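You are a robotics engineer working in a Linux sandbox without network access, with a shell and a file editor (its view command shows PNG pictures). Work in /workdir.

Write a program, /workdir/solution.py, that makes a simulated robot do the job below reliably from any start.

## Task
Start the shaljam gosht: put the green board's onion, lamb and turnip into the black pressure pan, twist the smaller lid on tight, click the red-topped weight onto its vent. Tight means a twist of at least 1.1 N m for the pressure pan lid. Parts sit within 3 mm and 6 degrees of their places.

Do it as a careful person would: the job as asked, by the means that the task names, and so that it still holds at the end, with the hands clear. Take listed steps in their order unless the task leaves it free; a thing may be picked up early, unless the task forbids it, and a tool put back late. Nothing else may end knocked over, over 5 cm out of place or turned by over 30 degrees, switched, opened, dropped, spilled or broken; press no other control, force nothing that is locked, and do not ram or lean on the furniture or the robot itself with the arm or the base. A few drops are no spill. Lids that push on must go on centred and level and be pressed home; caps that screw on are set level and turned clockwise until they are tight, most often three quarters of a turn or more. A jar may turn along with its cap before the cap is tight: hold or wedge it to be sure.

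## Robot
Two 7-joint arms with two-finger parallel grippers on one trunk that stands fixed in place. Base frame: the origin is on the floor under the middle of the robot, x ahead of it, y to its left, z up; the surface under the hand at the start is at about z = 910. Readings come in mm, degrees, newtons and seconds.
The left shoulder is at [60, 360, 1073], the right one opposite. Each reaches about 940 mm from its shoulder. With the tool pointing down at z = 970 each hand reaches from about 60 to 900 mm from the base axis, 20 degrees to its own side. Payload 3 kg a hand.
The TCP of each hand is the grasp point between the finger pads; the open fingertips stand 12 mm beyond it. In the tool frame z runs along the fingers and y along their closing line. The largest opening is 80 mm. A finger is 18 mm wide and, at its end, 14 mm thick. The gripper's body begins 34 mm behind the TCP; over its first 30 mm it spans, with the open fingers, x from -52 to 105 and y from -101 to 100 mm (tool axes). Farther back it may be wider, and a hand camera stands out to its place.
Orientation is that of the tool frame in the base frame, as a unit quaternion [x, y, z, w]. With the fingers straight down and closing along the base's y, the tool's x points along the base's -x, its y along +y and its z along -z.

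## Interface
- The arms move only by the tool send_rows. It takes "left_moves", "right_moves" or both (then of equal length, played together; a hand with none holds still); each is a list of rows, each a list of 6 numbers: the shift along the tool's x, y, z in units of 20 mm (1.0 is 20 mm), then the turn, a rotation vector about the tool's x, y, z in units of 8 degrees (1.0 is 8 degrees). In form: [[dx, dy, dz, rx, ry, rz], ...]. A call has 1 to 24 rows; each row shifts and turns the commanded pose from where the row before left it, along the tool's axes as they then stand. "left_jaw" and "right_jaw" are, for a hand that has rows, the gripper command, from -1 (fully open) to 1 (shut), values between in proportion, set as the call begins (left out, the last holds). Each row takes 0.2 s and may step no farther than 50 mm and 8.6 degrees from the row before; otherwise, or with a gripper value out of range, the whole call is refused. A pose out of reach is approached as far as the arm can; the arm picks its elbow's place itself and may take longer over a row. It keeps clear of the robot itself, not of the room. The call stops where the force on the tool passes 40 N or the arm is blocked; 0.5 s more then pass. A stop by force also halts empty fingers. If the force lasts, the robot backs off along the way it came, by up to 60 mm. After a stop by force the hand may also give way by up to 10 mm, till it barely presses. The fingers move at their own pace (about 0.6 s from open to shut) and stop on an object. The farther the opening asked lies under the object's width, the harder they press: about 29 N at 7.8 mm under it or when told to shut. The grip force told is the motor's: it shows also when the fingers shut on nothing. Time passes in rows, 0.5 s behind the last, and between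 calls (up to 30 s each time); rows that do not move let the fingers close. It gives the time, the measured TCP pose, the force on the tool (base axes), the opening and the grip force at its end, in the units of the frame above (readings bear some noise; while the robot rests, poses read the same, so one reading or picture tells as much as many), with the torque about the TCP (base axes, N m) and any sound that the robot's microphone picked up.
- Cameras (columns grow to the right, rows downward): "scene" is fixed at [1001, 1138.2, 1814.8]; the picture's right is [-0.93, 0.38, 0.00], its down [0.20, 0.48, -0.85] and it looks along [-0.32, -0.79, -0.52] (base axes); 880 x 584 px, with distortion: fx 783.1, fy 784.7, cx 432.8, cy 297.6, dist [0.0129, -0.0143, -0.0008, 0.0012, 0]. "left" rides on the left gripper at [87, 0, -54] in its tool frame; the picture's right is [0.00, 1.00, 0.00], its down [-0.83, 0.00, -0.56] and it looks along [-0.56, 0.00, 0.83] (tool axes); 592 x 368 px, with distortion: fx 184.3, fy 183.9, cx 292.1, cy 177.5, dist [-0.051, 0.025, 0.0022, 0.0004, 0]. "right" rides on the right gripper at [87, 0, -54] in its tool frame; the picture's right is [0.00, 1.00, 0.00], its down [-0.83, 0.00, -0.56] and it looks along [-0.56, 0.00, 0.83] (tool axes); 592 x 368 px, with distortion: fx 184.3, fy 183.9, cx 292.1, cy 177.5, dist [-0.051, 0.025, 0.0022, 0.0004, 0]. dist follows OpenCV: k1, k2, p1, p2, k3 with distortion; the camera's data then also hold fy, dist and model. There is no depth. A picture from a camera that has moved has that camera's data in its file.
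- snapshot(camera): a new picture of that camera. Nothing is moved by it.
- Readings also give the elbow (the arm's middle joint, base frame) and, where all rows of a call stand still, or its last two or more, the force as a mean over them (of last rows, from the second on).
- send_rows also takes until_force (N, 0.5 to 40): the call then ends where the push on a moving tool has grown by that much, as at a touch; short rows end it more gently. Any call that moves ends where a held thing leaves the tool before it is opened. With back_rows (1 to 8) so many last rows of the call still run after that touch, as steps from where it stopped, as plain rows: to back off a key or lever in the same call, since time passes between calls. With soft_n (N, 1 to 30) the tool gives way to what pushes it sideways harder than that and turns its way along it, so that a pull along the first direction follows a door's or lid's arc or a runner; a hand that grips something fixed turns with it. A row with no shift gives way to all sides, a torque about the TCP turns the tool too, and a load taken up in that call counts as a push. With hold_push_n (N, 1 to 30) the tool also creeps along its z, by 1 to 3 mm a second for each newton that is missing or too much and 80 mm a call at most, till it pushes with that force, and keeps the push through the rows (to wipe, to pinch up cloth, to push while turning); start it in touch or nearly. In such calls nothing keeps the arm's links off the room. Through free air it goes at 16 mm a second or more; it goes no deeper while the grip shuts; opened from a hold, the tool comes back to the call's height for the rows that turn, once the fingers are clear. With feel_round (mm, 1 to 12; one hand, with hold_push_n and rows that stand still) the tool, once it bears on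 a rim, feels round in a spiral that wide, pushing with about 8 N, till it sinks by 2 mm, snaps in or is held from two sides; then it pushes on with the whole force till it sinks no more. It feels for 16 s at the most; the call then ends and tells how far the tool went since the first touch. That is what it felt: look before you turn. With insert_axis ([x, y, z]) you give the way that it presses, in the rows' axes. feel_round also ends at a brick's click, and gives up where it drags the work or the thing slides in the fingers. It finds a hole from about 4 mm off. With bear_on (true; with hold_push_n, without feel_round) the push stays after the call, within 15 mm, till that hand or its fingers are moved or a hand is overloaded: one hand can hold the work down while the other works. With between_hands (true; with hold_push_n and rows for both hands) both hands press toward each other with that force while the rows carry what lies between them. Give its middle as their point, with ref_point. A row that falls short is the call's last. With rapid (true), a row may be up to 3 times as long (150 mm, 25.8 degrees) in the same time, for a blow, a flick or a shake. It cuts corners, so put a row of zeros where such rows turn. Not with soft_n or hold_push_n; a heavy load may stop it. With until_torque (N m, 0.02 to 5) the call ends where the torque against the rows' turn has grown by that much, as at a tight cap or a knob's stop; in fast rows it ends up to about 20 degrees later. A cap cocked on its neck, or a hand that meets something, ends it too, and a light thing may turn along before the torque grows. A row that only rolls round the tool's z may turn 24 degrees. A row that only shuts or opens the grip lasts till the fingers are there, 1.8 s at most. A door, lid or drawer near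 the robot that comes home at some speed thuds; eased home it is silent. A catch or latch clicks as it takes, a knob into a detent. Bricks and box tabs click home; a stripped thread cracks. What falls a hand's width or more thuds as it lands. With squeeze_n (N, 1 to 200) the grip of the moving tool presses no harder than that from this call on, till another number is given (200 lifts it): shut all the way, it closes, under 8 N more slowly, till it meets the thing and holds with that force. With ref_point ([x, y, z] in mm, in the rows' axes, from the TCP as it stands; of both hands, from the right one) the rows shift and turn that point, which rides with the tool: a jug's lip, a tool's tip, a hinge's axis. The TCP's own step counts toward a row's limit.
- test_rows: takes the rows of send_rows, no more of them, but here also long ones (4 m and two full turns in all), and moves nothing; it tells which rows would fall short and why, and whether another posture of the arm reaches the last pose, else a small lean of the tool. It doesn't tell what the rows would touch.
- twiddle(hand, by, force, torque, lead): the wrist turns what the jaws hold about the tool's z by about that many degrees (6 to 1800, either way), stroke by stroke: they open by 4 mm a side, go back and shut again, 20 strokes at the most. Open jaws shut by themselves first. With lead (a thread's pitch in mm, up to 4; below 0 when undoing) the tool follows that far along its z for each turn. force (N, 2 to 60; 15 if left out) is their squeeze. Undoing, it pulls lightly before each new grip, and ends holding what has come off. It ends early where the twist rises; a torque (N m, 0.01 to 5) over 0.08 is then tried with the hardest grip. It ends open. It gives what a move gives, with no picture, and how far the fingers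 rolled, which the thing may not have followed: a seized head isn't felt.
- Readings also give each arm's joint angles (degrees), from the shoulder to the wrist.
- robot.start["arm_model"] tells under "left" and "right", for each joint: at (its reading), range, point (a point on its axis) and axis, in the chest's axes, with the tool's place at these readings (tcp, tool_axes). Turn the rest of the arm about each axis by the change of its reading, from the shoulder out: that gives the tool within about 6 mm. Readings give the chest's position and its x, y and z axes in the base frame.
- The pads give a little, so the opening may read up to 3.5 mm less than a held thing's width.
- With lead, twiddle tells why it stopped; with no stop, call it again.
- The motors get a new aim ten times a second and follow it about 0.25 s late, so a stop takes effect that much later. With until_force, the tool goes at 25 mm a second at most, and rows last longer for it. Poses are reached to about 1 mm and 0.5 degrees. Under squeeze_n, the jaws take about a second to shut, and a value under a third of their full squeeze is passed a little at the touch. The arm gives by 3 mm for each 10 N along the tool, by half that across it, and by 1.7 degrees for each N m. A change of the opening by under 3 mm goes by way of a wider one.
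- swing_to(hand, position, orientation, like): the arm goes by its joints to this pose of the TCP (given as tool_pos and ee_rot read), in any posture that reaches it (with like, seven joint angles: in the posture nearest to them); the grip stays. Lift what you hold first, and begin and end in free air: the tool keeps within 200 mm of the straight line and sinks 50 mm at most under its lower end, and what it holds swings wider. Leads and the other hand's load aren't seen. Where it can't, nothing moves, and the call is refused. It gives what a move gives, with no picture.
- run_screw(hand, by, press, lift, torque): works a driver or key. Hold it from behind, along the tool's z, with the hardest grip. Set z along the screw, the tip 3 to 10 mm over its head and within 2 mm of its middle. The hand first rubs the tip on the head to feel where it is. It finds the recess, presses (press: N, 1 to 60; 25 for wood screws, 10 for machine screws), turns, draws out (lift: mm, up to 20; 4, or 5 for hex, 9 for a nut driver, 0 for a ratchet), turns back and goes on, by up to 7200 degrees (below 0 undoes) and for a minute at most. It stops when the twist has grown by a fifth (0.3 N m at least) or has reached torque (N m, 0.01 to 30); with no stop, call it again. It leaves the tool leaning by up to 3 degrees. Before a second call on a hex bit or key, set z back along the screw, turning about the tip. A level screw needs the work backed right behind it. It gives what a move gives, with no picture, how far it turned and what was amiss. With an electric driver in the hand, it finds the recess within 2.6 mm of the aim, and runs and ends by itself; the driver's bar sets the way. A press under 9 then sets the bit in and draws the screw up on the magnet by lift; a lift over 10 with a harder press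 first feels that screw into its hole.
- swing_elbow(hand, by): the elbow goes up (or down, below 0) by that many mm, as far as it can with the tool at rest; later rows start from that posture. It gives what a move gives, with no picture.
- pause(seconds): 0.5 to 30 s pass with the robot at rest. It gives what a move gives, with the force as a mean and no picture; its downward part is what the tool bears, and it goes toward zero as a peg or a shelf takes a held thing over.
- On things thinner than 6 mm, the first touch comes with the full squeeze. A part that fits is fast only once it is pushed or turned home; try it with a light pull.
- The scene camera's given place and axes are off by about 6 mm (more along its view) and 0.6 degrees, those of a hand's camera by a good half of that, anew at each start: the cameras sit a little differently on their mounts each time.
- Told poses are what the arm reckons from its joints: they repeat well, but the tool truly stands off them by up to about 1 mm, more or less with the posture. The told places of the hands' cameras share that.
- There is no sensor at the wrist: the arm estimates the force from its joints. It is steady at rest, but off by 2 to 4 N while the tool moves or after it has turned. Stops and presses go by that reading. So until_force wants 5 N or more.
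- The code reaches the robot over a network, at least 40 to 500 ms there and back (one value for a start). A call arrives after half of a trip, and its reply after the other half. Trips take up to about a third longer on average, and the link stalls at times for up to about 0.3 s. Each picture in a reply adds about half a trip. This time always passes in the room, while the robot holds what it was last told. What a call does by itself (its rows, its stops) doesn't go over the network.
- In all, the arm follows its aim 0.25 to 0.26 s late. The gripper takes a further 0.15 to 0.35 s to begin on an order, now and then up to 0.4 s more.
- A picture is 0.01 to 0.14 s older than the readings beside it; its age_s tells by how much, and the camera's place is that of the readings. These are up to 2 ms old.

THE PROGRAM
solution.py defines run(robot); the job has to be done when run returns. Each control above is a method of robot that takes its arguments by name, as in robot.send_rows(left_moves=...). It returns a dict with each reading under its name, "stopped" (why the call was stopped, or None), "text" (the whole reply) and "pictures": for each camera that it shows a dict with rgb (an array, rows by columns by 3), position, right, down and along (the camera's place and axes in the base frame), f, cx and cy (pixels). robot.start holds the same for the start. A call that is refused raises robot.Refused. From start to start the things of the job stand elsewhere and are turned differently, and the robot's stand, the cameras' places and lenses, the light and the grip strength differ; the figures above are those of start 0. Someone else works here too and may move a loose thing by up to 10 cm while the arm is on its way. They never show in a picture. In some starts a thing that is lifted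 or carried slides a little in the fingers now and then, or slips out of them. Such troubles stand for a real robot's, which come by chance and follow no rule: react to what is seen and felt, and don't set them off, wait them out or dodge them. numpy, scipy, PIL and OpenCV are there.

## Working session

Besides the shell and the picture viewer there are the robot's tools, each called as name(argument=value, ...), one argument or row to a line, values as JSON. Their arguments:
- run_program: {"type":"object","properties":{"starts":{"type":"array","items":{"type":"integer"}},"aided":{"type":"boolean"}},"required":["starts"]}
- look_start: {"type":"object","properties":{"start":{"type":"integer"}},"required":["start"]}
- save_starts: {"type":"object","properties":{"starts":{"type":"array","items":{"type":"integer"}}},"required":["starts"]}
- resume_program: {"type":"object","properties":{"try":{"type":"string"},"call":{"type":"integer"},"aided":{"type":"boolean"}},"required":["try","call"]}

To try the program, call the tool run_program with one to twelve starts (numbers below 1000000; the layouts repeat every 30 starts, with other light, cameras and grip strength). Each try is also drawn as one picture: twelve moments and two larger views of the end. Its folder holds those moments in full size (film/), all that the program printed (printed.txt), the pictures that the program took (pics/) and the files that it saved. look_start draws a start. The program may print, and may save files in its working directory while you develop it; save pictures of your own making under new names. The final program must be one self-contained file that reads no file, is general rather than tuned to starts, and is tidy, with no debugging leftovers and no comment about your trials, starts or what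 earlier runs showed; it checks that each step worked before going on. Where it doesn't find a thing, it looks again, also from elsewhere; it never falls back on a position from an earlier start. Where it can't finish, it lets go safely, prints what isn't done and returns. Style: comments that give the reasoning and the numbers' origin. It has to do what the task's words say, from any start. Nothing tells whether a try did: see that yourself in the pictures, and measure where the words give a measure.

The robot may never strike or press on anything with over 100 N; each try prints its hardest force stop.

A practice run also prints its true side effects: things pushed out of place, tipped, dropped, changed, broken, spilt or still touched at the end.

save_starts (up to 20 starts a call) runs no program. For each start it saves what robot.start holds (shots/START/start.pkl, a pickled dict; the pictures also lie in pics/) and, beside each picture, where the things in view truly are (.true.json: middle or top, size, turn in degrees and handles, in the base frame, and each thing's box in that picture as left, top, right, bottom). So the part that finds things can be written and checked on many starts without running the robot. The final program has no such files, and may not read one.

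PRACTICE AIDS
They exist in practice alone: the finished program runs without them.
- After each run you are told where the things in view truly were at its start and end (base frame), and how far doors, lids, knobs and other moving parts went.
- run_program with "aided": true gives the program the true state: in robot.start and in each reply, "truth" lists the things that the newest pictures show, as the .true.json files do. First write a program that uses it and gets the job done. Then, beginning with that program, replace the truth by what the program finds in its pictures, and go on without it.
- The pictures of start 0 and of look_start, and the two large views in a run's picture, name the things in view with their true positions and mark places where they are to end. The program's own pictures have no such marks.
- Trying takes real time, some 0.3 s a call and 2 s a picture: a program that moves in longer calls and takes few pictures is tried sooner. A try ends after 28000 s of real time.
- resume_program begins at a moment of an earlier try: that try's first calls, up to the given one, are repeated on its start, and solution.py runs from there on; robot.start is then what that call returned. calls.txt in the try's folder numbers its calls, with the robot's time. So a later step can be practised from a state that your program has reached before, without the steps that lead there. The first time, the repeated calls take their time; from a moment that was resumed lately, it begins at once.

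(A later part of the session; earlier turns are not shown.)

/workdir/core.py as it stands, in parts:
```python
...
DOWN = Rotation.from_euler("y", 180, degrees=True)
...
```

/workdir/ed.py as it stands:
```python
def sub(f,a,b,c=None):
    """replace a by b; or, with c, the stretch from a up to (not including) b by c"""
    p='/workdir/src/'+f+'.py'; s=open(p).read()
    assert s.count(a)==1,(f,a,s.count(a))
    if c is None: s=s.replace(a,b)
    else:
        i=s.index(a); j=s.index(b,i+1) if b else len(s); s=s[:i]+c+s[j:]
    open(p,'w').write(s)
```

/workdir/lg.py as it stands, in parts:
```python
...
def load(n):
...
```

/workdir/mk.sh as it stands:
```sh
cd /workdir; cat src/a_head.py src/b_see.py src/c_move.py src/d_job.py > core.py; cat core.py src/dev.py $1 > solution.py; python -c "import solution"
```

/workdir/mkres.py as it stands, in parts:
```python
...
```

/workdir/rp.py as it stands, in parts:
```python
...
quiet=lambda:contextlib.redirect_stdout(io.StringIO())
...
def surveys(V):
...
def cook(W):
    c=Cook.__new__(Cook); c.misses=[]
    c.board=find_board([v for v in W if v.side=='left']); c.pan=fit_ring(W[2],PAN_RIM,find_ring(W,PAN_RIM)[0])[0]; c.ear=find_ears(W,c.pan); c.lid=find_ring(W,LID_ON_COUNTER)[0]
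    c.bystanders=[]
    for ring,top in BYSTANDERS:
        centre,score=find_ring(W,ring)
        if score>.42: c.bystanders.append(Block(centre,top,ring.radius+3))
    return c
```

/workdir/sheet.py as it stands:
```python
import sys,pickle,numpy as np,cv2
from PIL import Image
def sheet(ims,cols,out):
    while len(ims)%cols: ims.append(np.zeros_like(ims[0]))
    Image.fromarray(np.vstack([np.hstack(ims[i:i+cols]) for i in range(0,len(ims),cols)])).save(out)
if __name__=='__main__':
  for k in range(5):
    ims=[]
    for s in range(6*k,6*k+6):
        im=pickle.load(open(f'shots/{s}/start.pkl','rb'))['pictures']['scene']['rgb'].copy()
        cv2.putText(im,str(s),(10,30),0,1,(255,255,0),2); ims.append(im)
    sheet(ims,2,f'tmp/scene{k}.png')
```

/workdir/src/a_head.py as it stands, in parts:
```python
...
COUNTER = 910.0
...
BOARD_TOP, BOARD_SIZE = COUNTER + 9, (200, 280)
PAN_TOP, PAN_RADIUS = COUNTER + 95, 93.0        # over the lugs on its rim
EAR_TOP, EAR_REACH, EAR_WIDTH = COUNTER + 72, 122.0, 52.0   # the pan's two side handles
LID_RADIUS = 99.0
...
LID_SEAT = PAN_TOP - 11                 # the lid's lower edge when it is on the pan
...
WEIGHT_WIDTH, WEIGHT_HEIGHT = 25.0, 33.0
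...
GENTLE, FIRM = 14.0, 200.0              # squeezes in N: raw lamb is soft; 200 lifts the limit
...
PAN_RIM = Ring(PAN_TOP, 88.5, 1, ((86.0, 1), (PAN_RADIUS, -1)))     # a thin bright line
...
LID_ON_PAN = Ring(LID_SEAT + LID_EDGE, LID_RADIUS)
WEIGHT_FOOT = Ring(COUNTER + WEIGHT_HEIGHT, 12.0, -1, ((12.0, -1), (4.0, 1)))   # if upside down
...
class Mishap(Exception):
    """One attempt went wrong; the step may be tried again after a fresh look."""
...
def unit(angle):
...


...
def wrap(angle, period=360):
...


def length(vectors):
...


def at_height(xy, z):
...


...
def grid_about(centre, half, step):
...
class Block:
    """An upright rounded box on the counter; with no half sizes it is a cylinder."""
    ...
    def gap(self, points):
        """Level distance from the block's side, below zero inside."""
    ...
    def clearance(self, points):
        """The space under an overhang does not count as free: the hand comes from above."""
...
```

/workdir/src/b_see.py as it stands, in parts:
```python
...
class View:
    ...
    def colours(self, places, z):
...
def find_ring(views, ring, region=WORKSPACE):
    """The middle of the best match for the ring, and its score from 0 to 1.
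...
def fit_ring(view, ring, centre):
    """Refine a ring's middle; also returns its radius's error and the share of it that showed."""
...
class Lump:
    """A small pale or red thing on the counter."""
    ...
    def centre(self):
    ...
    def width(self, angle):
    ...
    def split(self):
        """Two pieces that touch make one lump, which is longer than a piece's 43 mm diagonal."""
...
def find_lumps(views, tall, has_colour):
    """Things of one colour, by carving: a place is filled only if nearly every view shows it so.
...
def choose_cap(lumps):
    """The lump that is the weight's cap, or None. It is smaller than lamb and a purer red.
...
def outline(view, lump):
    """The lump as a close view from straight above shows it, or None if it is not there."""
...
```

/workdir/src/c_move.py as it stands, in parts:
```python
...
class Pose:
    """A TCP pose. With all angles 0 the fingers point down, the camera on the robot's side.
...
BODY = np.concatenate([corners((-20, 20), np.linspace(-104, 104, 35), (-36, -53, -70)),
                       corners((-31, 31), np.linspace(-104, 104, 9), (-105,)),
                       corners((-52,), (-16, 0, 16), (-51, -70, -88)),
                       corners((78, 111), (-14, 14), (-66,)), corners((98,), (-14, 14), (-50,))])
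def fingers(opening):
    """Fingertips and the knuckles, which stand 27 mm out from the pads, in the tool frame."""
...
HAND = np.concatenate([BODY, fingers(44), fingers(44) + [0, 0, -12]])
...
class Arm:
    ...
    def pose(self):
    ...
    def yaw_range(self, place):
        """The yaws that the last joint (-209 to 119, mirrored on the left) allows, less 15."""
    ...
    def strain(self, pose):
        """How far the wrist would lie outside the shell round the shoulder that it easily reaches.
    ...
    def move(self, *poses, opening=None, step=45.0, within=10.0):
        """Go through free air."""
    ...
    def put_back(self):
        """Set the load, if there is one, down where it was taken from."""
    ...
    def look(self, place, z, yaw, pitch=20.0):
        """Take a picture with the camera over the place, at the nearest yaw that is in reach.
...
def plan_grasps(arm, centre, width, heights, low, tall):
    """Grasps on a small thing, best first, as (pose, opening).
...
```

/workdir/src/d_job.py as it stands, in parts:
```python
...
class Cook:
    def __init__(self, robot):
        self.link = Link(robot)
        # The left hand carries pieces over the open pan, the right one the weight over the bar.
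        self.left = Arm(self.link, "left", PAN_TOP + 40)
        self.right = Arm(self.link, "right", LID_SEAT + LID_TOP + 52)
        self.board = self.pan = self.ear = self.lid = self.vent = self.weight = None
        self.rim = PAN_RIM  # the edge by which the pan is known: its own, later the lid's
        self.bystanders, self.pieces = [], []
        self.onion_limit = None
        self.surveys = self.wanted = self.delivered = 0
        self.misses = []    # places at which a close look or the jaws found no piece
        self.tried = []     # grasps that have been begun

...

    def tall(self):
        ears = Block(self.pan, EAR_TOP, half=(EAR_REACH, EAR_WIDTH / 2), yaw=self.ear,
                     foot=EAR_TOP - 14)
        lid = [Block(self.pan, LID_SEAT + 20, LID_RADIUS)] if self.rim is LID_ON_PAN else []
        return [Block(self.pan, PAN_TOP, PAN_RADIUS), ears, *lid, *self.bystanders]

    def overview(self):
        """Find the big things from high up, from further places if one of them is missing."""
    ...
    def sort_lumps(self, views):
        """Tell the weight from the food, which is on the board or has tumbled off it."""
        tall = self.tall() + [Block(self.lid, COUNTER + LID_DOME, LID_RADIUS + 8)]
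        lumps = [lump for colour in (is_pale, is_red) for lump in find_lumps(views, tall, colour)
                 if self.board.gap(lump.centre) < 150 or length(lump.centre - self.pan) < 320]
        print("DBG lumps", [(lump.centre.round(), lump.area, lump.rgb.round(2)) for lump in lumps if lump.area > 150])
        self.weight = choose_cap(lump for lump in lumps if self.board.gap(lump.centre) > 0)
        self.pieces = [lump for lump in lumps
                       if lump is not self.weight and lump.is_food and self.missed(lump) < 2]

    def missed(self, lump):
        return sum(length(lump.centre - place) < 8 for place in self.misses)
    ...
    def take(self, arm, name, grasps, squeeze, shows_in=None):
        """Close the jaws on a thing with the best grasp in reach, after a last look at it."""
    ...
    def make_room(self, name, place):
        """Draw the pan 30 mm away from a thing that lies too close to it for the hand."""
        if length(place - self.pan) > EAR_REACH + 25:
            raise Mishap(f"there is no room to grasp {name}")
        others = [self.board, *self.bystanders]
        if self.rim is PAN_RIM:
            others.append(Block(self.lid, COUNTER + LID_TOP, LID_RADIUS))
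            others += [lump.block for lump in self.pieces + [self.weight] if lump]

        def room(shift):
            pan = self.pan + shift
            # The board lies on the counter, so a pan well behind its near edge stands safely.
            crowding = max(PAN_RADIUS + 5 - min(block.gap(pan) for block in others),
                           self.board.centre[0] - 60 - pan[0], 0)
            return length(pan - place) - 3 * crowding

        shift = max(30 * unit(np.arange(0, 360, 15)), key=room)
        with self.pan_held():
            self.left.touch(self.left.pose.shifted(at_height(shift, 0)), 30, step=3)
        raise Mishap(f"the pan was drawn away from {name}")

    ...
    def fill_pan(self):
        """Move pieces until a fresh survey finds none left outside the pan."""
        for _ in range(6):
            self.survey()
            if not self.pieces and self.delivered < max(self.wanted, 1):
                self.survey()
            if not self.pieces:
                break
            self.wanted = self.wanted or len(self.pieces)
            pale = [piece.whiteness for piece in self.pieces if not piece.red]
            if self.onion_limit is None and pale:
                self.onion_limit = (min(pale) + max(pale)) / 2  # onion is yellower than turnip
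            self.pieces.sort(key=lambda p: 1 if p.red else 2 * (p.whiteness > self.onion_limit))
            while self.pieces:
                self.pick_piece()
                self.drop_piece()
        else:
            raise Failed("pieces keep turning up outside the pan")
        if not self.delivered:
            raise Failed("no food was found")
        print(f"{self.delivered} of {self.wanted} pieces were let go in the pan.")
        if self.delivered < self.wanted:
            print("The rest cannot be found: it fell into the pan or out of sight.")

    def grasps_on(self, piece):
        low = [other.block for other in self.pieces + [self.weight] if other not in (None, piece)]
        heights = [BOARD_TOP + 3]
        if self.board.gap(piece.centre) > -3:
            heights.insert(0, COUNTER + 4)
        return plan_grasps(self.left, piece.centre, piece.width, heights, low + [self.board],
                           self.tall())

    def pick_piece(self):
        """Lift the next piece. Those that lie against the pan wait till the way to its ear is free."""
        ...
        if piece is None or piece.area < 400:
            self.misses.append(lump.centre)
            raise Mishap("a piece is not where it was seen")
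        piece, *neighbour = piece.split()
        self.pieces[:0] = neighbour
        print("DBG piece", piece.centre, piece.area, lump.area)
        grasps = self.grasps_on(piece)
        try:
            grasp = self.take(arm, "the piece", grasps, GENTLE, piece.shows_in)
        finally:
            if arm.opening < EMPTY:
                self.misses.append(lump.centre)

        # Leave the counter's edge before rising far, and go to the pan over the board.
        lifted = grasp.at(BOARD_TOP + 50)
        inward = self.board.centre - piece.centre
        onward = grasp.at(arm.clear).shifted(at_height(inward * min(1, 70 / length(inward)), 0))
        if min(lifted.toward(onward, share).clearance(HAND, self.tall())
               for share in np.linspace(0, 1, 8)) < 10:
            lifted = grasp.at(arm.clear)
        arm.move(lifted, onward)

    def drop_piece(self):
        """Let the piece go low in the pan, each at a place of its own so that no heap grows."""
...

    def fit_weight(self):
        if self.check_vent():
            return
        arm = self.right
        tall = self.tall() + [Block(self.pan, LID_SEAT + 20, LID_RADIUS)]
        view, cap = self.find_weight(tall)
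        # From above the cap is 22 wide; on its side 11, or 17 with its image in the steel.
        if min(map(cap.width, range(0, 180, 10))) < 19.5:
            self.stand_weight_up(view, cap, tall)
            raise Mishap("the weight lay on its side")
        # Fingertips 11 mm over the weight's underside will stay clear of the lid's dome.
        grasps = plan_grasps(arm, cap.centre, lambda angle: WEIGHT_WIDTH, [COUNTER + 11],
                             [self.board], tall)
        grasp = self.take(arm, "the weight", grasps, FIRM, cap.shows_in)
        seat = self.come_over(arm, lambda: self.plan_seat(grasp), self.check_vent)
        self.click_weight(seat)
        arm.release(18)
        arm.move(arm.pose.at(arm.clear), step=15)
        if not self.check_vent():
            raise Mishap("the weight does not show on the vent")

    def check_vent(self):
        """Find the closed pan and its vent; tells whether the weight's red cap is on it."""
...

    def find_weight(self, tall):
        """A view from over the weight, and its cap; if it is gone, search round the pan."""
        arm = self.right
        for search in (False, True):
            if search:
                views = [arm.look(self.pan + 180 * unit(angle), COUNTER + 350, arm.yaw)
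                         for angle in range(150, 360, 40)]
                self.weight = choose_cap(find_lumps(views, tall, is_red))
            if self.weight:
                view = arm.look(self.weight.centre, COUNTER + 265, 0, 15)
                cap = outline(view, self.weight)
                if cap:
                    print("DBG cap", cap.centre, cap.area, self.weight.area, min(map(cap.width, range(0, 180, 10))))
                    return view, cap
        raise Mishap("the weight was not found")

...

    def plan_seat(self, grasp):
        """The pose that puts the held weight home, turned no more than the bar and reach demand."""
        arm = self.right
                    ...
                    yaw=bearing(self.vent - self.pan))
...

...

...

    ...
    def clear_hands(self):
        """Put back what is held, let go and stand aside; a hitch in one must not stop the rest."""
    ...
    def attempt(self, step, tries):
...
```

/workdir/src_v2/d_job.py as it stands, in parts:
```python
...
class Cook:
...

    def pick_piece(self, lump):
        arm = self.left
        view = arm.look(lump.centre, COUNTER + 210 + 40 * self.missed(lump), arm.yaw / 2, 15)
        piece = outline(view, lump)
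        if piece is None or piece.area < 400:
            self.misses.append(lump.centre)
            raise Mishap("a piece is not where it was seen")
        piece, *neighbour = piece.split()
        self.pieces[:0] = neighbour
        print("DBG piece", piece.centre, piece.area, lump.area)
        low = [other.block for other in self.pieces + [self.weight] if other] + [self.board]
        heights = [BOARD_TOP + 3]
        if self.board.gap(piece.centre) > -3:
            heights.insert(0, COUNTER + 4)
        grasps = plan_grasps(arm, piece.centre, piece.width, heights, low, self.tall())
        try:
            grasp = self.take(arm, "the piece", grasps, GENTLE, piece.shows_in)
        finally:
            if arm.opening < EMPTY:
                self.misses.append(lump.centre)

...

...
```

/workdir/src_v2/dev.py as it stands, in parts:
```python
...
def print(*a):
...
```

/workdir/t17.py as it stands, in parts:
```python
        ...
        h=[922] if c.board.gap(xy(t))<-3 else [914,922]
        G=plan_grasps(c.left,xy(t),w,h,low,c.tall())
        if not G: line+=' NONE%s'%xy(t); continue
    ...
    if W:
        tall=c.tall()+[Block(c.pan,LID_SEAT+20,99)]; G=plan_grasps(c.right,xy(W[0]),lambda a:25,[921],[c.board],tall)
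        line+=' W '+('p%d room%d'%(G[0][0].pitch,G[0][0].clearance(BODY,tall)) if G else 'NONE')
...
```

```bash
cd /workdir && python - <<'E'
from ed import sub
sub('d_job','''    def grasps_on(self, piece):''','''        try:
            grasp = self.take(arm, "the piece"''','''    def pick_piece(self, lump):
        """Lift the piece, if there is room for the hand; tells whether there was."""
        arm = self.left
        if self.ears().gap(lump.centre) < 12:
            return False
        view = arm.look(lump.centre, COUNTER + 210 + 40 * self.missed(lump), arm.yaw / 2, 15)
        piece = outline(view, lump)
        if piece is None or piece.area < 400:
            self.misses.append(lump.centre)
            raise Mishap("a piece is not where it was seen")
        piece, *neighbour = piece.split()
        self.pieces[:0] = neighbour
        print("DBG piece", piece.centre, piece.area, lump.area)
        heights = [BOARD_TOP + 3]
        if self.board.gap(piece.centre) > -3:
            heights.insert(0, COUNTER + 4)
        grasps = plan_grasps(arm, piece.centre, piece.width, heights, self.low(), self.tall())
        if not grasps:
            return False
''')
sub('d_job','''        arm.move(lifted, onward)
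''','''        arm.move(lifted, onward)
        return True
''')
sub('d_job','''            while self.pieces:
                self.pick_piece()
                self.drop_piece()
''','''            count = len(self.pieces)
            while self.pieces:
                lump = self.pieces.pop(0)
                if self.pick_piece(lump):
                    self.drop_piece()
                else:
                    self.cramped.append(lump)
            if len(self.cramped) >= count:
                self.make_room("a piece", self.cramped[0].centre)
''')
sub('d_job','''    def tall(self):
        ears = Block(self.pan, EAR_TOP, half=(EAR_REACH, EAR_WIDTH / 2), yaw=self.ear,
                     foot=EAR_TOP - 14)
''','''    def ears(self):
        return Block(self.pan, EAR_TOP, half=(EAR_REACH, EAR_WIDTH / 2), yaw=self.ear,
                     foot=EAR_TOP - 14)

    def low(self):
        lumps = [*self.pieces, *self.cramped, self.weight]
        return [self.board] + [lump.block for lump in lumps if lump]

    def tall(self):
''')
sub('d_job','PAN_RADIUS), ears, *lid','PAN_RADIUS), self.ears(), *lid')
sub('d_job','''        self.bystanders, self.pieces = [], []
''','''        self.bystanders, self.pieces = [], []
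        self.cramped = []   # pieces that have to wait, since the hand has no room by them
''')
sub('d_job','''                       if lump is not self.weight and lump.is_food and self.missed(lump) < 2]
''','''                       if lump is not self.weight and lump.is_food and self.missed(lump) < 2]
        self.cramped = []
''')
sub('d_job','''        others = [self.board, *self.bystanders]
''','''        others = self.low() + self.bystanders
''')
sub('d_job','''            others += [lump.block for lump in self.pieces + [self.weight] if lump]
''','')

# ---- the weight
sub('d_job','''    def fit_weight(self):''','''        seat = self.come_over''','''    def fit_weight(self):
        if self.check_vent():
            return
        arm = self.right
        view, cap = self.find_weight()
        # From above the cap is 22 wide; on its side 11, or 17 with its image in the steel.
        if min(map(cap.width, range(0, 180, 10))) < 19.5:
            self.stand_weight_up(view, cap)
            raise Mishap("the weight lay on its side")
        # Fingertips 11 mm over the weight's underside will stay clear of the lid's dome.
        grasps = plan_grasps(arm, cap.centre, lambda angle: WEIGHT_WIDTH, [COUNTER + 11],
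                             [self.board], self.tall())
        grasp = self.take_weight(cap.centre, grasps, cap.shows_in)
''')
sub('d_job','''    def find_weight(self, tall):''','''    def plan_seat''','''    def find_weight(self):
        """A view from over the weight, and its cap; if it is gone, search round the pan."""
        arm, views = self.right, []
        for search in (False, True):
            if search:
                self.surveys += 1
                views = [arm.look(self.pan + 180 * unit(angle + 13 * self.surveys % 40),
                                  COUNTER + 350, arm.yaw) for angle in range(90, 400, 40)]
                self.weight = choose_cap(find_lumps(views, self.tall(), is_red))
            if self.weight:
                view = arm.look(self.weight.centre, COUNTER + 265, 0, 15)
                cap = outline(view, self.weight)
                if cap:
                    print("DBG cap", cap.centre, cap.area, self.weight.area, min(map(cap.width, range(0, 180, 10))))
                    return view, cap
        self.tip_upturned_weight(views)
        raise Mishap("the weight stood on its head")

    def take_weight(self, place, grasps, shows_in=None):
        if not grasps:
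            self.make_room("the weight", place)
        return self.take(self.right, "the weight", grasps, FIRM, shows_in)

    def free_grasps(self, poses):
        """Those of the poses at the weight that are in reach and leave the hand room."""
        return [(pose, 44) for pose in poses if not self.right.strain(pose)
                and min(pose.clearance(HAND, self.tall()), pose.clearance(BODY, [self.board])) > 4]

    def tip_weight(self, place, grasps):
        """Give the weight a quarter turn and set it down where the lid lay.

        So near the counter the hand can lean 45 degrees one way and 32 the other; gravity does
        the rest. It ends leaning away from the pan.
        """
        grasp = self.take_weight(place, grasps)
        yaw, pitch = (90, -32) if grasp.pitch > 0 else (-80, 45)
        self.right.origin = Pose(at_height(self.lid, grasp.z), yaw, pitch)
        self.right.put_back()

    def tip_upturned_weight(self, views):
        """With its cap underneath, the weight shows as a steel disc with a dark hole."""
        arm = self.right
        foot, score = find_ring(views, WEIGHT_FOOT, (self.pan - 400, self.pan + 400))
        print("DBG foot", foot, score)
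        if score < 0.45:
            raise Mishap("the weight was not found")
        foot, error, share = fit_ring(arm.look(foot, COUNTER + 265, 0, 15), WEIGHT_FOOT, foot)
        if error > 2 or share < 0.6:
            raise Mishap("the weight was not found")
        poses = [Pose(at_height(foot, COUNTER + 17), yaw, pitch) for pitch in (-32, 45)
                 for yaw in np.arange(*arm.yaw_range(foot), 10.0)]
        poses.sort(key=lambda pose: -pose.clearance(BODY, self.tall()))
        self.tip_weight(foot, self.free_grasps(poses))

    def stand_weight_up(self, view, cap):
        """Tip a lying weight onto its foot. Where there is no room to lean, it is only moved."""
        def steel(angle):   # it mirrors the ceiling, which is far bluer than the counter
            patch = grid_about(cap.centre - 19 * unit(angle), 6, 1)
            return view.colours(patch, COUNTER + WEIGHT_WIDTH)[0][..., 2].mean()

        arm = self.right
        axis = min(range(0, 180, 2), key=cap.width)
        top = max((axis, axis + 180), key=steel)
        body = cap.centre - 15 * unit(top)
        least = arm.yaw_range(body)[0]
        grasps = self.free_grasps(
            Pose(at_height(body, COUNTER + 17), least + (top + turn - least) % 360, pitch)
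            for turn, pitch in ((0, 45), (180, -32), (0, 0), (180, 0)))
        if grasps:
            self.tip_weight(body, grasps)
            return
        size = [WEIGHT_HEIGHT, WEIGHT_WIDTH]
        grasps = plan_grasps(arm, cap.centre - 11 * unit(top),
                             lambda angle: np.abs(unit(angle - top)) @ size,
                             [COUNTER + 3], [self.board], self.tall())
        grasp = self.take_weight(body, grasps)
        along_y = wrap(grasp.yaw - top, 180) + 90
        arm.origin = Pose(at_height(self.lid, grasp.z), along_y, grasp.pitch)
        arm.put_back()

''')
E
sh mk.sh; grep -n "pitch > 0" -B8 -A3 src_v2/d_job.py | head -30
```

```text
399-        body = at_height(cap.centre - 15 * unit(top), COUNTER + 17)
400-        least = arm.yaw_range(body)[0]
401-        poses = [Pose(body, least + (top + turn - least) % 360, pitch)
402-                 for turn, pitch in ((0, 45), (180, -32), (0, 0), (180, 0))]
403-        grasps = [(pose, 44) for pose in poses if not arm.strain(pose)
404-                  and min(pose.clearance(HAND, tall), pose.clearance(BODY, [self.board])) > 4]
405-        if grasps:
406-            grasp = self.take(arm, "the weight", grasps, FIRM)
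407:            yaw, pitch = (90, -32) if grasp.pitch > 0 else (-80, 45)    # leaning away from the pan
408-        else:
409-            size = [WEIGHT_HEIGHT, WEIGHT_WIDTH]
410-            grasps = plan_grasps(arm, cap.centre - 11 * unit(top),
```

```bash
cd /workdir && python - <<'E'
from ed import sub
sub('d_job','''                self.surveys += 1
                views = [arm.look(self.pan + 180 * unit(angle + 13 * self.surveys % 40),
                                  COUNTER + 350, arm.yaw) for angle in range(90, 400, 40)]
''','''                self.surveys += 1
                views = [arm.look(self.pan + 180 * unit(angle), COUNTER + 350, arm.yaw)
                         for angle in range(140 + 13 * self.surveys % 30, 400, 40)]
''')
sub('d_job','cook.fit_weight, 8)','cook.fit_weight, 10)')
E
sh mk.sh; cat > mkres2.py <<'E'
# usage: mkres2.py run 'python body' -> x_res.py: a Cook with the run's state, for a resumed run
from rp import *
n=sys.argv[1]; V=views(n); S=surveys(V); c=cook(S[-1])
with quiet(): c.sort_lumps(S[-1])
M=pickle.load(open(f'tmp/mount_{n}.pkl','rb')); st=pickle.load(open('shots/0/start.pkl','rb'))
g={v.side:v.greyv.tolist() for v in V}
B=lambda b:'Block(np.array(%r),%r,%r,%r,%r)'%(b.centre.tolist(),b.top,b.radius,b.half,b.yaw)
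open('x_res.py','w').write('''

def _run(robot):
    s=dict(robot.pause(seconds=0.5)); s['arm_model']=%r; s['chest position']=%r
    s['pictures']={k:dict(rgb=np.tile(v,(368,592,1))) for k,v in %r.items()}
    robot.start=s; c=Cook(robot); c.left.mount=np.array(%r); c.right.mount=np.array(%r); c.surveys=2
    c.board=%s; c.bystanders=[%s]; c.pan=np.array(%r); c.lid=np.array(%r); c.ear=%r
    c.weight=Lump(np.array(%r),%r,np.array(%r))
    %s
'''%({s:dict(point=[list(map(float,st['arm_model'][s]['point'][0]))]) for s in g},list(st['chest position']),g,M['left'].tolist(),M['right'].tolist(),B(c.board),','.join(map(B,c.bystanders)),c.pan.tolist(),c.lid.tolist(),float(c.ear),c.weight.cells.tolist(),float(c.weight.area),c.weight.rgb.tolist(),sys.argv[2]))
E
python mkres2.py 024_start335 'c.rim=LID_ON_PAN; c.right.shut=True; c.clear_hands(); c.attempt(c.fit_weight,7)' && sh mk.sh x_res.py; grep -n "" runs/024_start335/calls.txt | sed -n 262,280p | tr '\n' ';'; echo;  grep -n "" runs/024_start339/calls.txt | sed -n 236,256p | tr '\n' ';'; (python t17.py $(seq 0 14) > o1.txt 2>&1 & python t17.py $(seq 15 29) > o2.txt 2>&1; wait); cat o1.txt o2.txt | grep -E "NONE|off[1-9][0-9]|Error"
```

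```text
262:262 541.6 s send_rows;263:263 541.9 s snapshot;264:264 542.5 s test_rows;265:265 547.1 s send_rows;266:266 548.3 s send_rows;267:267 549.4 s send_rows;268:268 550.6 s send_rows;269:269 550.9 s snapshot;270:270 554.0 s send_rows;271:271 555.6 s send_rows;272:272 558.0 s send_rows;273:273 559.4 s send_rows;274:274 562.4 s send_rows;275:275 563.6 s send_rows;276:276 567.2 s send_rows;277:277 567.5 s snapshot;278:278 571.3 s send_rows;279:279 571.6 s snapshot;280:280 573.8 s send_rows;
236:236 463.9 s send_rows;237:237 465.3 s send_rows;238:238 466.7 s send_rows;239:239 468.1 s send_rows;240:240 469.5 s send_rows;241:241 471.0 s send_rows;242:242 472.4 s send_rows;243:243 473.6 s send_rows;244:244 475.7 s send_rows;245:245 477.3 s send_rows;246:246 478.5 s send_rows;247:247 480.1 s send_rows;248:248 482.9 s send_rows;249:249 486.9 s send_rows;250:250 490.3 s send_rows;251:251 490.4 s snapshot;252:252 493.9 s send_rows;253:253 494.0 s snapshot;254:254 494.3 s test_rows;255:255 498.9 s send_rows;256:256 502.4 s send_rows;11 n11 (o off26 p-24 room10) W p-12 room12
12 n11 (o off1 p12 room87) (o off1 p-12 room14) (t off10 p-24 room12) W p-12 room15
16 n11 NONE[575. 439.] W p-12 room9Traceback (most recent call last):
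  File "/workdir/mkres2.py", line 4, in <module>
    with quiet(): c.sort_lumps(S[-1])
                  ~~~~~~~~~~~~^^^^^^^
  File "/workdir/core.py", line 949, in sort_lumps
    tall = self.tall() + [Block(self.lid, COUNTER + LID_DOME, LID_RADIUS + 8)]
           ~~~~~~~~~^^
  File "/workdir/core.py", line 885, in tall
    lid = [Block(self.pan, LID_SEAT + 20, LID_RADIUS)] if self.rim is LID_ON_PAN else []
                                                          ^^^^^^^^
AttributeError: 'Cook' object has no attribute 'rim'
```

```bash
cd /workdir && sed -i 's/c=Cook.__new__(Cook); c.misses=\[\]/c=Cook.__new__(Cook); c.misses=[]; c.rim=PAN_RIM/' rp.py && cat > t23.py <<'E'
from rp import *
class R: pass
r=R(); r.start=pickle.load(open('shots/16/start.pkl','rb')); arm=Cook(r).left
print([t for c in ('left','scene') for t in json.load(open(f'shots/16/pics/000_{c}.true.json'))['things'] if t['name']=='scrap bowl'][0])
V=views('023_start316'); W=surveys(V)[0]; c=cook(W)
with quiet(): c.sort_lumps(W)
print(c.bystanders[0]); l=min(c.pieces,key=lambda l:length(l.centre-[575,439])); v=min((v for v in V[12:] if v.side=='left' and v.position[2]>1100),key=lambda v:length(v.position[:2]-l.centre)); p=outline(v,l); print(p.centre,[round(p.width(a)) for a in range(0,180,15)])
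O=[]
for yaw in np.arange(*arm.yaw_range(p.centre),4.):
    for pitch in (0,-12,12,-24,24,-34,34,45):
        P=Pose(at_height(p.centre,914+np.dot([12,9],unit(abs(pitch)))),yaw,pitch); w=p.width(yaw+90)
        room=P.clearance(BODY,c.tall())
        if room>2: print(round(yaw),pitch,'w%d room%.1f ground%.1f strain%d tall%.1f board%.1f'%(w,room,P.clearance(BODY,[Block(p.centre,919,500)]),arm.strain(P),P.clearance(fingers(w+10),c.tall()),P.clearance(fingers(w+10),[c.board])))
cv2.imwrite('tmp.png',cv2.resize(v.picture['rgb'][20:240,150:430,::-1],None,fx=2,fy=2))
E
python t23.py
```

```text
{'name': 'scrap bowl', 'centre': [655.0, 405.0, 944.0], 'size': [150.0, 148.0, 68.0], 'yaw': -90.0, 'tilt': 0, 'foot_top_z': [910.0, 978.0], 'box': [252, 148, 316, 203]}
Block(centre=array([655., 405.]), top=978.0, radius=77.0, half=(0.0, 0.0), yaw=0.0, wall=inf, foot=-inf)
[573.55 439.31] [27, 27, 30, 31, 33, 33, 31, 30, 31, 30, 31, 30]
-185 24 w32 room3.6 ground34.4 strain2 tall-5.9 board23.0
-185 34 w32 room10.8 ground23.2 strain3 tall-6.9 board22.1
-185 45 w32 room18.6 ground9.1 strain5 tall-7.6 board17.6
-181 34 w31 room8.7 ground23.2 strain0 tall-9.0 board22.1
-181 45 w31 room16.5 ground9.1 strain0 tall-9.6 board17.6
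-177 34 w30 room6.3 ground23.2 strain0 tall-11.4 board22.1
-177 45 w30 room14.0 ground9.1 strain0 tall-12.0 board17.6
-173 34 w30 room3.4 ground23.2 strain0 tall-13.6 board22.1
-173 45 w30 room11.2 ground9.1 strain0 tall-14.3 board17.6
-169 45 w29 room7.9 ground9.1 strain0 tall-16.4 board17.6
-165 45 w29 room4.3 ground9.1 strain0 tall-18.3 board17.6
-53 -34 w30 room2.8 ground-3.4 strain0 tall-14.0 board1.8
-49 -34 w30 room5.8 ground-3.4 strain0 tall-11.8 board3.1
-45 -34 w30 room8.3 ground-3.4 strain0 tall-9.4 board4.7
-41 -24 w31 room3.3 ground15.4 strain0 tall-6.2 board4.2
-41 -34 w31 room10.5 ground-3.4 strain0 tall-7.3 board6.1
-37 -24 w32 room5.0 ground15.4 strain0 tall-4.5 board5.7
-37 -34 w32 room12.2 ground-3.4 strain0 tall-5.5 board7.7
-33 -24 w32 room6.3 ground15.4 strain0 tall-3.0 board7.4
-33 -34 w32 room13.5 ground-3.4 strain0 tall-4.0 board9.6
-29 -24 w33 room7.2 ground15.4 strain0 tall-1.3 board9.3
-29 -34 w33 room14.4 ground-3.4 strain0 tall-2.4 board11.5
-25 -24 w33 room7.7 ground15.4 strain0 tall0.3 board11.3
-25 -34 w33 room14.9 ground-3.4 strain0 tall-0.7 board13.7
-21 -24 w33 room7.8 ground15.4 strain0 tall0.7 board13.5
-21 -34 w33 room14.9 ground-3.4 strain0 tall-0.4 board15.9
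-17 -24 w33 room7.4 ground15.4 strain0 tall-1.0 board15.8
-17 -34 w33 room14.5 ground-3.4 strain0 tall-2.1 board18.3
-13 -24 w33 room6.6 ground15.4 strain0 tall-2.6 board18.2
-13 -34 w33 room13.7 ground-3.4 strain0 tall-3.7 board20.7
-9 -24 w32 room5.3 ground15.4 strain0 tall-4.2 board20.6
-9 -34 w32 room12.5 ground-3.4 strain0 tall-5.3 board22.1
-5 -24 w32 room3.6 ground15.4 strain0 tall-5.9 board23.0
-5 -34 w32 room10.8 ground-3.4 strain0 tall-6.9 board22.1
-1 -34 w31 room8.7 ground-3.4 strain0 tall-9.0 board22.1
3 -34 w30 room6.3 ground-3.4 strain0 tall-11.4 board22.1
7 -34 w30 room3.4 ground-3.4 strain0 tall-13.6 board22.1
```

```bash
cd /workdir && python - <<'E'
from ed import sub
sub('c_move','def plan_grasps(arm, centre, width, heights, low, tall):','def plan_grasps(arm, centre, width, heights, pan, others):')
sub('c_move','pose.clearance(BODY, tall + low)','pose.clearance(BODY, pan + others)')
sub('c_move','''for blocks in (tall, low)]
                # A cube's faces lie 6 mm inside the circle that stands for it.
''','''for blocks in (pan, others)]
                # A cube's faces lie 6 mm inside the circle that stands for it; the pan is exact.
''')
sub('d_job','''    def low(self):''','''    def overview(self):''','''    def pan_parts(self):
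        lid = [Block(self.pan, LID_SEAT + 20, LID_RADIUS)] if self.rim is LID_ON_PAN else []
        return [Block(self.pan, PAN_TOP, PAN_RADIUS), self.ears(), *lid]

    def tall(self):
        return self.pan_parts() + self.bystanders

    def others(self):
        """What stands round the pan; once that is closed, the weight itself is being fetched."""
        lumps = [*self.pieces, *self.cramped, self.weight] if self.rim is PAN_RIM else []
        return [self.board, *self.bystanders] + [lump.block for lump in lumps if lump]

''')
sub('d_job','self.low() + self.bystanders','self.others()')
sub('d_job','''plan_grasps(arm, piece.centre, piece.width, heights, self.low(), self.tall())''','''plan_grasps(arm, piece.centre, piece.width, heights,
                             self.pan_parts(), self.others())''')
sub('d_job','''                             [self.board], self.tall())
        grasp = self.take_weight(cap''','''                             self.pan_parts(), self.others())
        grasp = self.take_weight(cap''')
sub('d_job','[COUNTER + 3], [self.board], self.tall())','[COUNTER + 3], self.pan_parts(), self.others())')
E
sed -i 's/G=plan_grasps(c.left,xy(t),w,h,low,c.tall())/G=plan_grasps(c.left,xy(t),w,h,c.pan_parts(),low+c.bystanders)/; s/tall=c.tall()+\[Block(c.pan,LID_SEAT+20,99)\];/c.rim=LID_ON_PAN; tall=c.tall();/; s/\[921\],\[c.board\],tall/[921],c.pan_parts(),c.others()/' t17.py
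sh mk.sh; (python t17.py $(seq 0 14) > o1.txt 2>&1 & python t17.py $(seq 15 29) > o2.txt 2>&1; wait); cat o1.txt o2.txt | grep -E "NONE|off[1-9][0-9]|Error"; python mkres2.py 024_start335 'c.rim=LID_ON_PAN; c.right.shut=True; c.clear_hands(); c.attempt(c.fit_weight,7)' && sh mk.sh x_res.py
```

```text
11 n11 (o off26 p-24 room10) W p-12 room12
12 n11 (o off1 p12 room87) (o off1 p-12 room14) (t off10 p-24 room12) W p-12 room15
16 n11 (o off33 p-24 room6) W p-12 room9
```

resume_program(
  try="024_start335",
  call=275,
  aided=true,
)

```text
start 335: the program ran to its end; ended at 846 s after 143 calls; force stops 0; side effects: none; picture: runs/026_start335/film.png
truly, at the start (base frame, mm): black pressure pan middle [560.0, -32.0, 958.0], turned -87.0 degrees; onion wedge middle [493.0, 372.0, 932.0], turned 28.0 degrees; onion wedge middle [610.0, 191.0, 932.0], turned 77.0 degrees; onion wedge middle [522.0, 220.0, 932.0], turned 72.0 degrees; lamb morsel middle [635.0, 366.0, 932.0], turned 138.0 degrees; lamb morsel middle [421.0, 354.0, 923.0], turned 42.0 degrees; lamb morsel middle [606.0, 140.0, 933.0], turned -71.0 degrees; lamb morsel middle [545.0, 171.0, 932.0], turned -85.0 degrees; turnip cube middle [661.0, 231.0, 927.0], turned -75.0 degrees; turnip cube middle [607.0, 303.0, 931.0], turned -97.0 degrees; turnip cube middle [607.0, 237.0, 930.0], turned -82.0 degrees; turnip cube middle [475.0, 121.0, 928.0], turned 10.0 degrees; pressure pan lid middle [526.0, -349.0, 937.0], turned -61.0 degrees; vent weight middle [419.0, -85.0, 926.0], turned -152.0 degrees; green prep board middle [545.0, 270.0, 914.0], turned -90.0 degrees; scrap bowl middle [755.0, 355.0, 944.0], turned -90.0 degrees
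truly, at the end (base frame, mm): black pressure pan middle [582.0, -18.0, 958.0], turned -89.0 degrees; onion wedge middle [630.0, -25.0, 928.0], turned 18.0 degrees; onion wedge middle [559.0, 45.0, 928.0], turned 37.0 degrees; onion wedge middle [618.0, 9.0, 928.0], turned 41.0 degrees; lamb morsel middle [587.0, -66.0, 928.0], turned 98.0 degrees; lamb morsel middle [539.0, 1.0, 928.0], turned -28.0 degrees; lamb morsel middle [557.0, -56.0, 929.0], turned -109.0 degrees; lamb morsel middle [537.0, -32.0, 928.0], turned -154.0 degrees; turnip cube middle [573.0, 2.0, 928.0], turned -142.0 degrees; turnip cube middle [601.0, -38.0, 928.0], turned -179.0 degrees; turnip cube middle [583.0, -14.0, 949.0], turned -69.0 degrees; turnip cube middle [614.0, -79.0, 928.0], turned -2.0 degrees; pressure pan lid middle [582.0, -18.0, 1020.0], turned -89.0 degrees; vent weight middle [637.0, -16.0, 1037.0], turned 81.0 degrees; green prep board middle [545.0, 270.0, 914.0], turned -90.0 degrees; back left knob middle [710.0, -460.0, 930.0], turned to 0.0 degrees (shut 0.0, open 240.0)
truly, parts that move: front left knob turns from 0 (shut) to 240 (open) degrees: 0 at the start, 0 to 0 on the way, 0 at the end; whistle weight slides from 0 (shut) to 6 (open) mm: -0 at the start, -0 to -0 on the way, -0 at the end; back left knob turns from 0 (shut) to 240 (open) degrees: 0 at the start, 0 to 0 on the way, 0 at the end
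[22] Looking again: the right hand fell short of its aim
[52] Looking again: the pan was drawn away from the weight
[84] Looking again: the weight stood on its head
[116] Looking again: the weight lay on its side
```

```bash
cd /workdir && python - <<'E'
from lg import *
from core import *
st,log=load('026_start335')
for i in list(range(9,23))+list(range(36,44)):
    n,k,r=log[i]
    if n=='send_rows': print(i,r['right_tool_pos'],(Rotation.from_quat(r['right_ee_rot'])*DOWN.inv()).as_euler('ZYX',degrees=True).round(),np.round(r['right_joint angles']),len(k.get('right_moves',[])))
print(log[22][2]['text'][:400])
E
grep foot runs/026_start335/dbg.txt; python mkres2.py 024_start339 'c.rim=LID_ON_PAN; c.clear_hands(); c.attempt(c.fit_weight,4)' && sh mk.sh x_res.py
```

```text
9 [467.2, 58.7, 1180.2] [-3. 20.  0.] [39. 14.  2. 83. 13. 97. 44.] 5
11 [444.8, -59.5, 1179.5] [-1. 20.  0.] [ 34.  -2.  -1. 104.  11.  96.  33.] 4
13 [504.3, -168.4, 1179.2] [-2. 20.  0.] [ 27.  -2.  -7. 102.   7.  98.  22.] 4
15 [618.6, -212.9, 1179.0] [-2. 20.  0.] [ 21.  18. -10.  77.   8. 105.  14.] 4
17 [711.6, -220.5, 1179.4] [-52.  20.   0.] [ 16.  31. -15.  59.  24. 102.  57.] 8
19 [745.4, -126.7, 1179.9] [-80.  20.  -0.] [ 22.  35. -16.  55.  29.  91.  90.] 5
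21 [737.2, -108.3, 1178.5] [-59.  20.   0.] [ 16.  52.  -8.  23.  27. 110.  78.] 24
22 [736.6, -109.0, 1179.0] [-58.  20.   0.] [ 16.  52.  -8.  24.  27. 110.  77.] 9
37 [726.2, -198.4, 1179.6] [-65.  20.   0.] [ 21.  31. -21.  60.  30.  97.  69.] 10
39 [752.3, -86.1, 1179.0] [-78.  20.  -0.] [ 24.  44. -18.  40.  33.  97.  92.] 4
41 [528.6, -73.4, 1100.1] [ 2. 15.  0.] [ 41.   8. -13. 103.   9.  83.  25.] 12
43 [529.5, -73.3, 1100.1] [ 1. 15.  0.] [ 41.   8. -13. 103.   9.  83.  25.] 0
clock: 593.1
left_tool_pos: [459.9, 413.3, 1210.1]
left_ee_rot: [0.0, 1.0, -0.004, 0.001]
left_force: [-1.3, 0.2, 0.6]
left_torque: [0.02, 0.17, 0.39]
left_opening: 79.9
left_gripper_force: 0.0
left_joint angles: [-73.2, -46.3, 44.9, 124.3, 31.1, 92.1, -37.4]
left_elbow: [61.0, 163.0, 1334.0]
right_tool_pos: [736.6, -109.0, 1179.0]
right_ee_rot: [0.481, 0.859, 0.087, -0.151]
right_force: [-4.4, -1
[40] DBG foot [458.74 -75.38] 0.50
[72] DBG foot [458.94 -74.76] 0.79
```

resume_program(
  try="024_start339",
  call=249,
  aided=true,
)

```text
start 339: the program ran to its end; ended at 570 s after 45 calls; force stops 0; side effects: none; picture: runs/027_start339/film.png
truly, at the start (base frame, mm): black pressure pan middle [397.0, -76.0, 958.0], turned 90.0 degrees; onion wedge middle [333.0, 342.0, 928.0], turned -106.0 degrees; onion wedge middle [323.0, 273.0, 923.0], turned -99.0 degrees; onion wedge middle [398.0, 342.0, 932.0], turned -18.0 degrees; lamb morsel middle [395.0, 188.0, 932.0], turned 67.0 degrees; lamb morsel middle [510.0, 143.0, 932.0], turned 95.0 degrees; lamb morsel middle [327.0, 222.0, 924.0], turned 97.0 degrees; lamb morsel middle [557.0, 27.0, 923.0], turned 135.0 degrees; turnip cube middle [568.0, 190.0, 927.0], turned -112.0 degrees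; turnip cube middle [512.0, 264.0, 931.0], turned -96.0 degrees; turnip cube middle [513.0, 199.0, 930.0], turned -81.0 degrees; turnip cube middle [323.0, 165.0, 922.0], turned -160.0 degrees; pressure pan lid middle [438.0, -387.0, 937.0], turned 83.0 degrees; vent weight middle [456.0, -235.0, 926.0], turned 8.0 degrees; scrap bowl middle [655.0, 305.0, 944.0], turned -90.0 degrees; onion end middle [655.0, 328.0, 930.0], turned -11.0 degrees
truly, at the end (base frame, mm): black pressure pan middle [393.0, -108.0, 958.0], turned 89.0 degrees; lamb morsel middle [370.0, -147.0, 928.0], turned 56.0 degrees; lamb morsel middle [402.0, -153.0, 928.0], turned 104.0 degrees; turnip cube middle [351.0, -82.0, 928.0], turned 120.0 degrees; turnip cube middle [374.0, -104.0, 925.0], turned -78.0 degrees; turnip cube middle [399.0, -87.0, 937.0], turned -105.0 degrees; pressure pan lid middle [393.0, -108.0, 1020.0], turned 87.0 degrees; vent weight middle [338.0, -105.0, 1037.0], turned 22.0 degrees; front left knob middle [610.0, -400.0, 930.0], turned to 0.0 degrees (shut 0.0, open 240.0); back left knob middle [610.0, -510.0, 930.0], turned to 0.0 degrees (shut 0.0, open 240.0); green prep board middle [451.0, 230.0, 914.0], turned -89.0 degrees; onion end middle [634.0, 305.0, 929.0], turned 29.0 degrees; scrap bowl middle [655.0, 305.0, 944.0], turned -90.0 degrees; onion end middle [655.0, 328.0, 930.0], turned -11.0 degrees; onion end middle [655.0, 281.0, 930.0], turned -90.0 degrees; onion end middle [677.0, 304.0, 927.0], turned -56.0 degrees
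truly, parts that move: whistle weight slides from 0 (shut) to 6 (open) mm: -0 at the start, -0 to -0 on the way, -0 at the end; front left knob turns from 0 (shut) to 240 (open) degrees: 0 at the start, 0 to 0 on the way, 0 at the end; back left knob turns from 0 (shut) to 240 (open) degrees: 0 at the start, 0 to 0 on the way, 0 at the end
[18] Looking again: the pan was drawn away from the weight
```

```bash
cd /workdir && python - <<'E'
from ed import sub
sub('d_job','''                self.surveys += 1
                views = [arm.look(self.pan + 180 * unit(angle), COUNTER + 350, arm.yaw)
                         for angle in range(140 + 13 * self.surveys % 30, 400, 40)]
''','''                views = self.look_round_pan()
''')
sub('d_job','''    def find_weight(self):''','''    def look_round_pan(self):
        """Views from round the pan, other ones each time, within an easy 660 mm of the shoulder."""
        self.surveys += 1
        arm, shoulder = self.right, self.right.shoulder[:2]
        spans = self.pan + 180 * unit(np.arange(140 + 13 * self.surveys % 30, 370, 40)) - shoulder
        return [arm.look(shoulder + span * min(1, 660 / length(span)), COUNTER + 350, arm.yaw)
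                for span in spans]

    def find_weight(self):''')
sub('d_job','''        print("DBG foot", foot, score)
        if score < 0.45:
            raise Mishap("the weight was not found")
        foot, error, share = fit_ring(arm.look(foot, COUNTER + 265, 0, 15), WEIGHT_FOOT, foot)
        if error > 2 or share < 0.6:
            raise Mishap("the weight was not found")
''','''        print("DBG foot", foot, score)
        if score < 0.37:
            raise Mishap("the weight was not found")
        foot, error, share = fit_ring(arm.look(foot, COUNTER + 265, 0, 15), WEIGHT_FOOT, foot)
        if error > 2 or share < 0.6:
            raise Mishap("what looked like the weight's foot is something else")
''')
E
cat > x_one.py <<'E'

def _run(robot):
    c=Cook(robot); c.left.shut=True; c.clear_hands(); c.attempt(c.fill_pan,5)
E
sh mk.sh; python mkres.py 020_start209 x_one.py && sh mk.sh x_res.py
```

```text
(no output)
```

resume_program(
  try="020_start209",
  call=114,
  aided=true,
)

```text
start 209: the program ran to its end; ended at 703 s after 206 calls; force stops 0; side effects: none; picture: runs/028_start209/film.png
truly, at the start (base frame, mm): black pressure pan middle [556.0, -67.0, 958.0], turned -91.0 degrees; onion wedge middle [662.0, 125.0, 923.0], turned 173.0 degrees; onion wedge middle [498.0, 87.0, 932.0], turned -88.0 degrees; onion wedge middle [422.0, 280.0, 923.0], turned -164.0 degrees; lamb morsel middle [540.0, 173.0, 932.0], turned -170.0 degrees; lamb morsel middle [454.0, 358.0, 932.0], turned -65.0 degrees; lamb morsel middle [536.0, 236.0, 933.0], turned 60.0 degrees; lamb morsel middle [545.0, 121.0, 932.0], turned -85.0 degrees; turnip cube middle [602.0, 357.0, 931.0], turned -161.0 degrees; turnip cube middle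 [607.0, 253.0, 931.0], turned -97.0 degrees; turnip cube middle [424.0, 40.0, 921.0], turned -98.0 degrees; turnip cube middle [419.0, 182.0, 922.0], turned 25.0 degrees; pressure pan lid middle [509.0, -412.0, 937.0], turned -104.0 degrees; vent weight middle [484.0, -241.0, 926.0], turned 9.0 degrees; green prep board middle [545.0, 220.0, 914.0], turned -90.0 degrees; onion end middle [734.0, 305.0, 929.0], turned 29.0 degrees
truly, at the end (base frame, mm): black pressure pan middle [555.0, -96.0, 958.0], turned -91.0 degrees; onion wedge middle [557.0, -55.0, 928.0], turned 64.0 degrees; onion wedge middle [593.0, -63.0, 928.0], turned -140.0 degrees; onion wedge middle [604.0, -96.0, 928.0], turned 178.0 degrees; lamb morsel middle [526.0, -128.0, 927.0], turned 55.0 degrees; lamb morsel middle [521.0, -54.0, 928.0], turned -87.0 degrees; lamb morsel middle [503.0, -110.0, 926.0], turned -7.0 degrees; lamb morsel middle [570.0, -96.0, 928.0], turned 85.0 degrees; turnip cube middle [504.0, -83.0, 936.0], turned 170.0 degrees; turnip cube middle [608.0, -96.0, 954.0], turned -87.0 degrees; turnip cube middle [547.0, -103.0, 928.0], turned -165.0 degrees; turnip cube middle [560.0, -24.0, 928.0], turned -176.0 degrees; pressure pan lid middle [509.0, -412.0, 937.0], turned -104.0 degrees; vent weight middle [484.0, -241.0, 926.0], turned 9.0 degrees; green prep board middle [546.0, 218.0, 914.0], turned -90.0 degrees; front left knob middle [710.0, -400.0, 930.0], turned to 0.0 degrees (shut 0.0, open 240.0)
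truly, parts that move: top pan unit pan drawer slides from 0 (shut) to 475 (open) mm: 0 at the start, 0 to 0 on the way, 0 at the end; whistle weight slides from 0 (shut) to 6 (open) mm: -0 at the start, -0 to -0 on the way, -0 at the end; front left knob turns from 0 (shut) to 240 (open) degrees: 0 at the start, 0 to 0 on the way, 0 at the end; back left knob turns from 0 (shut) to 240 (open) degrees: 0 at the start, 0 to 0 on the way, 0 at the end
[135] Looking again: the pan was drawn away from a piece
[203] 6 of 6 pieces were let go in the pan.
```

```bash
cd /workdir && cat final.sh && sh final.sh && wc solution.py
```

```text
cd /workdir; cat src/a_head.py src/b_see.py src/c_move.py src/d_job.py | grep -v 'print("DBG' > solution.py; python -c "import solution"
awk 'length>100{print FILENAME": "FNR": "length": "$0}' solution.py
python - <<'P'
import re,collections
s=open('/workdir/solution.py').read()
c=collections.Counter(re.findall(r'[A-Za-z_]\w*',s))
print('once:',[n for n in set(re.findall(r'\b[A-Z][A-Z_]+\b',s))|set(re.findall(r'def (\w+)',s))|set(re.findall(r'self\.(\w+)',s)) if c[n]<2])
P
once: ['INTER_LINEAR', 'TM_CCOEFF_NORMED', 'BORDER_REPLICATE', 'BORDER_CONSTANT']
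 1396  7918 64261 solution.py
```

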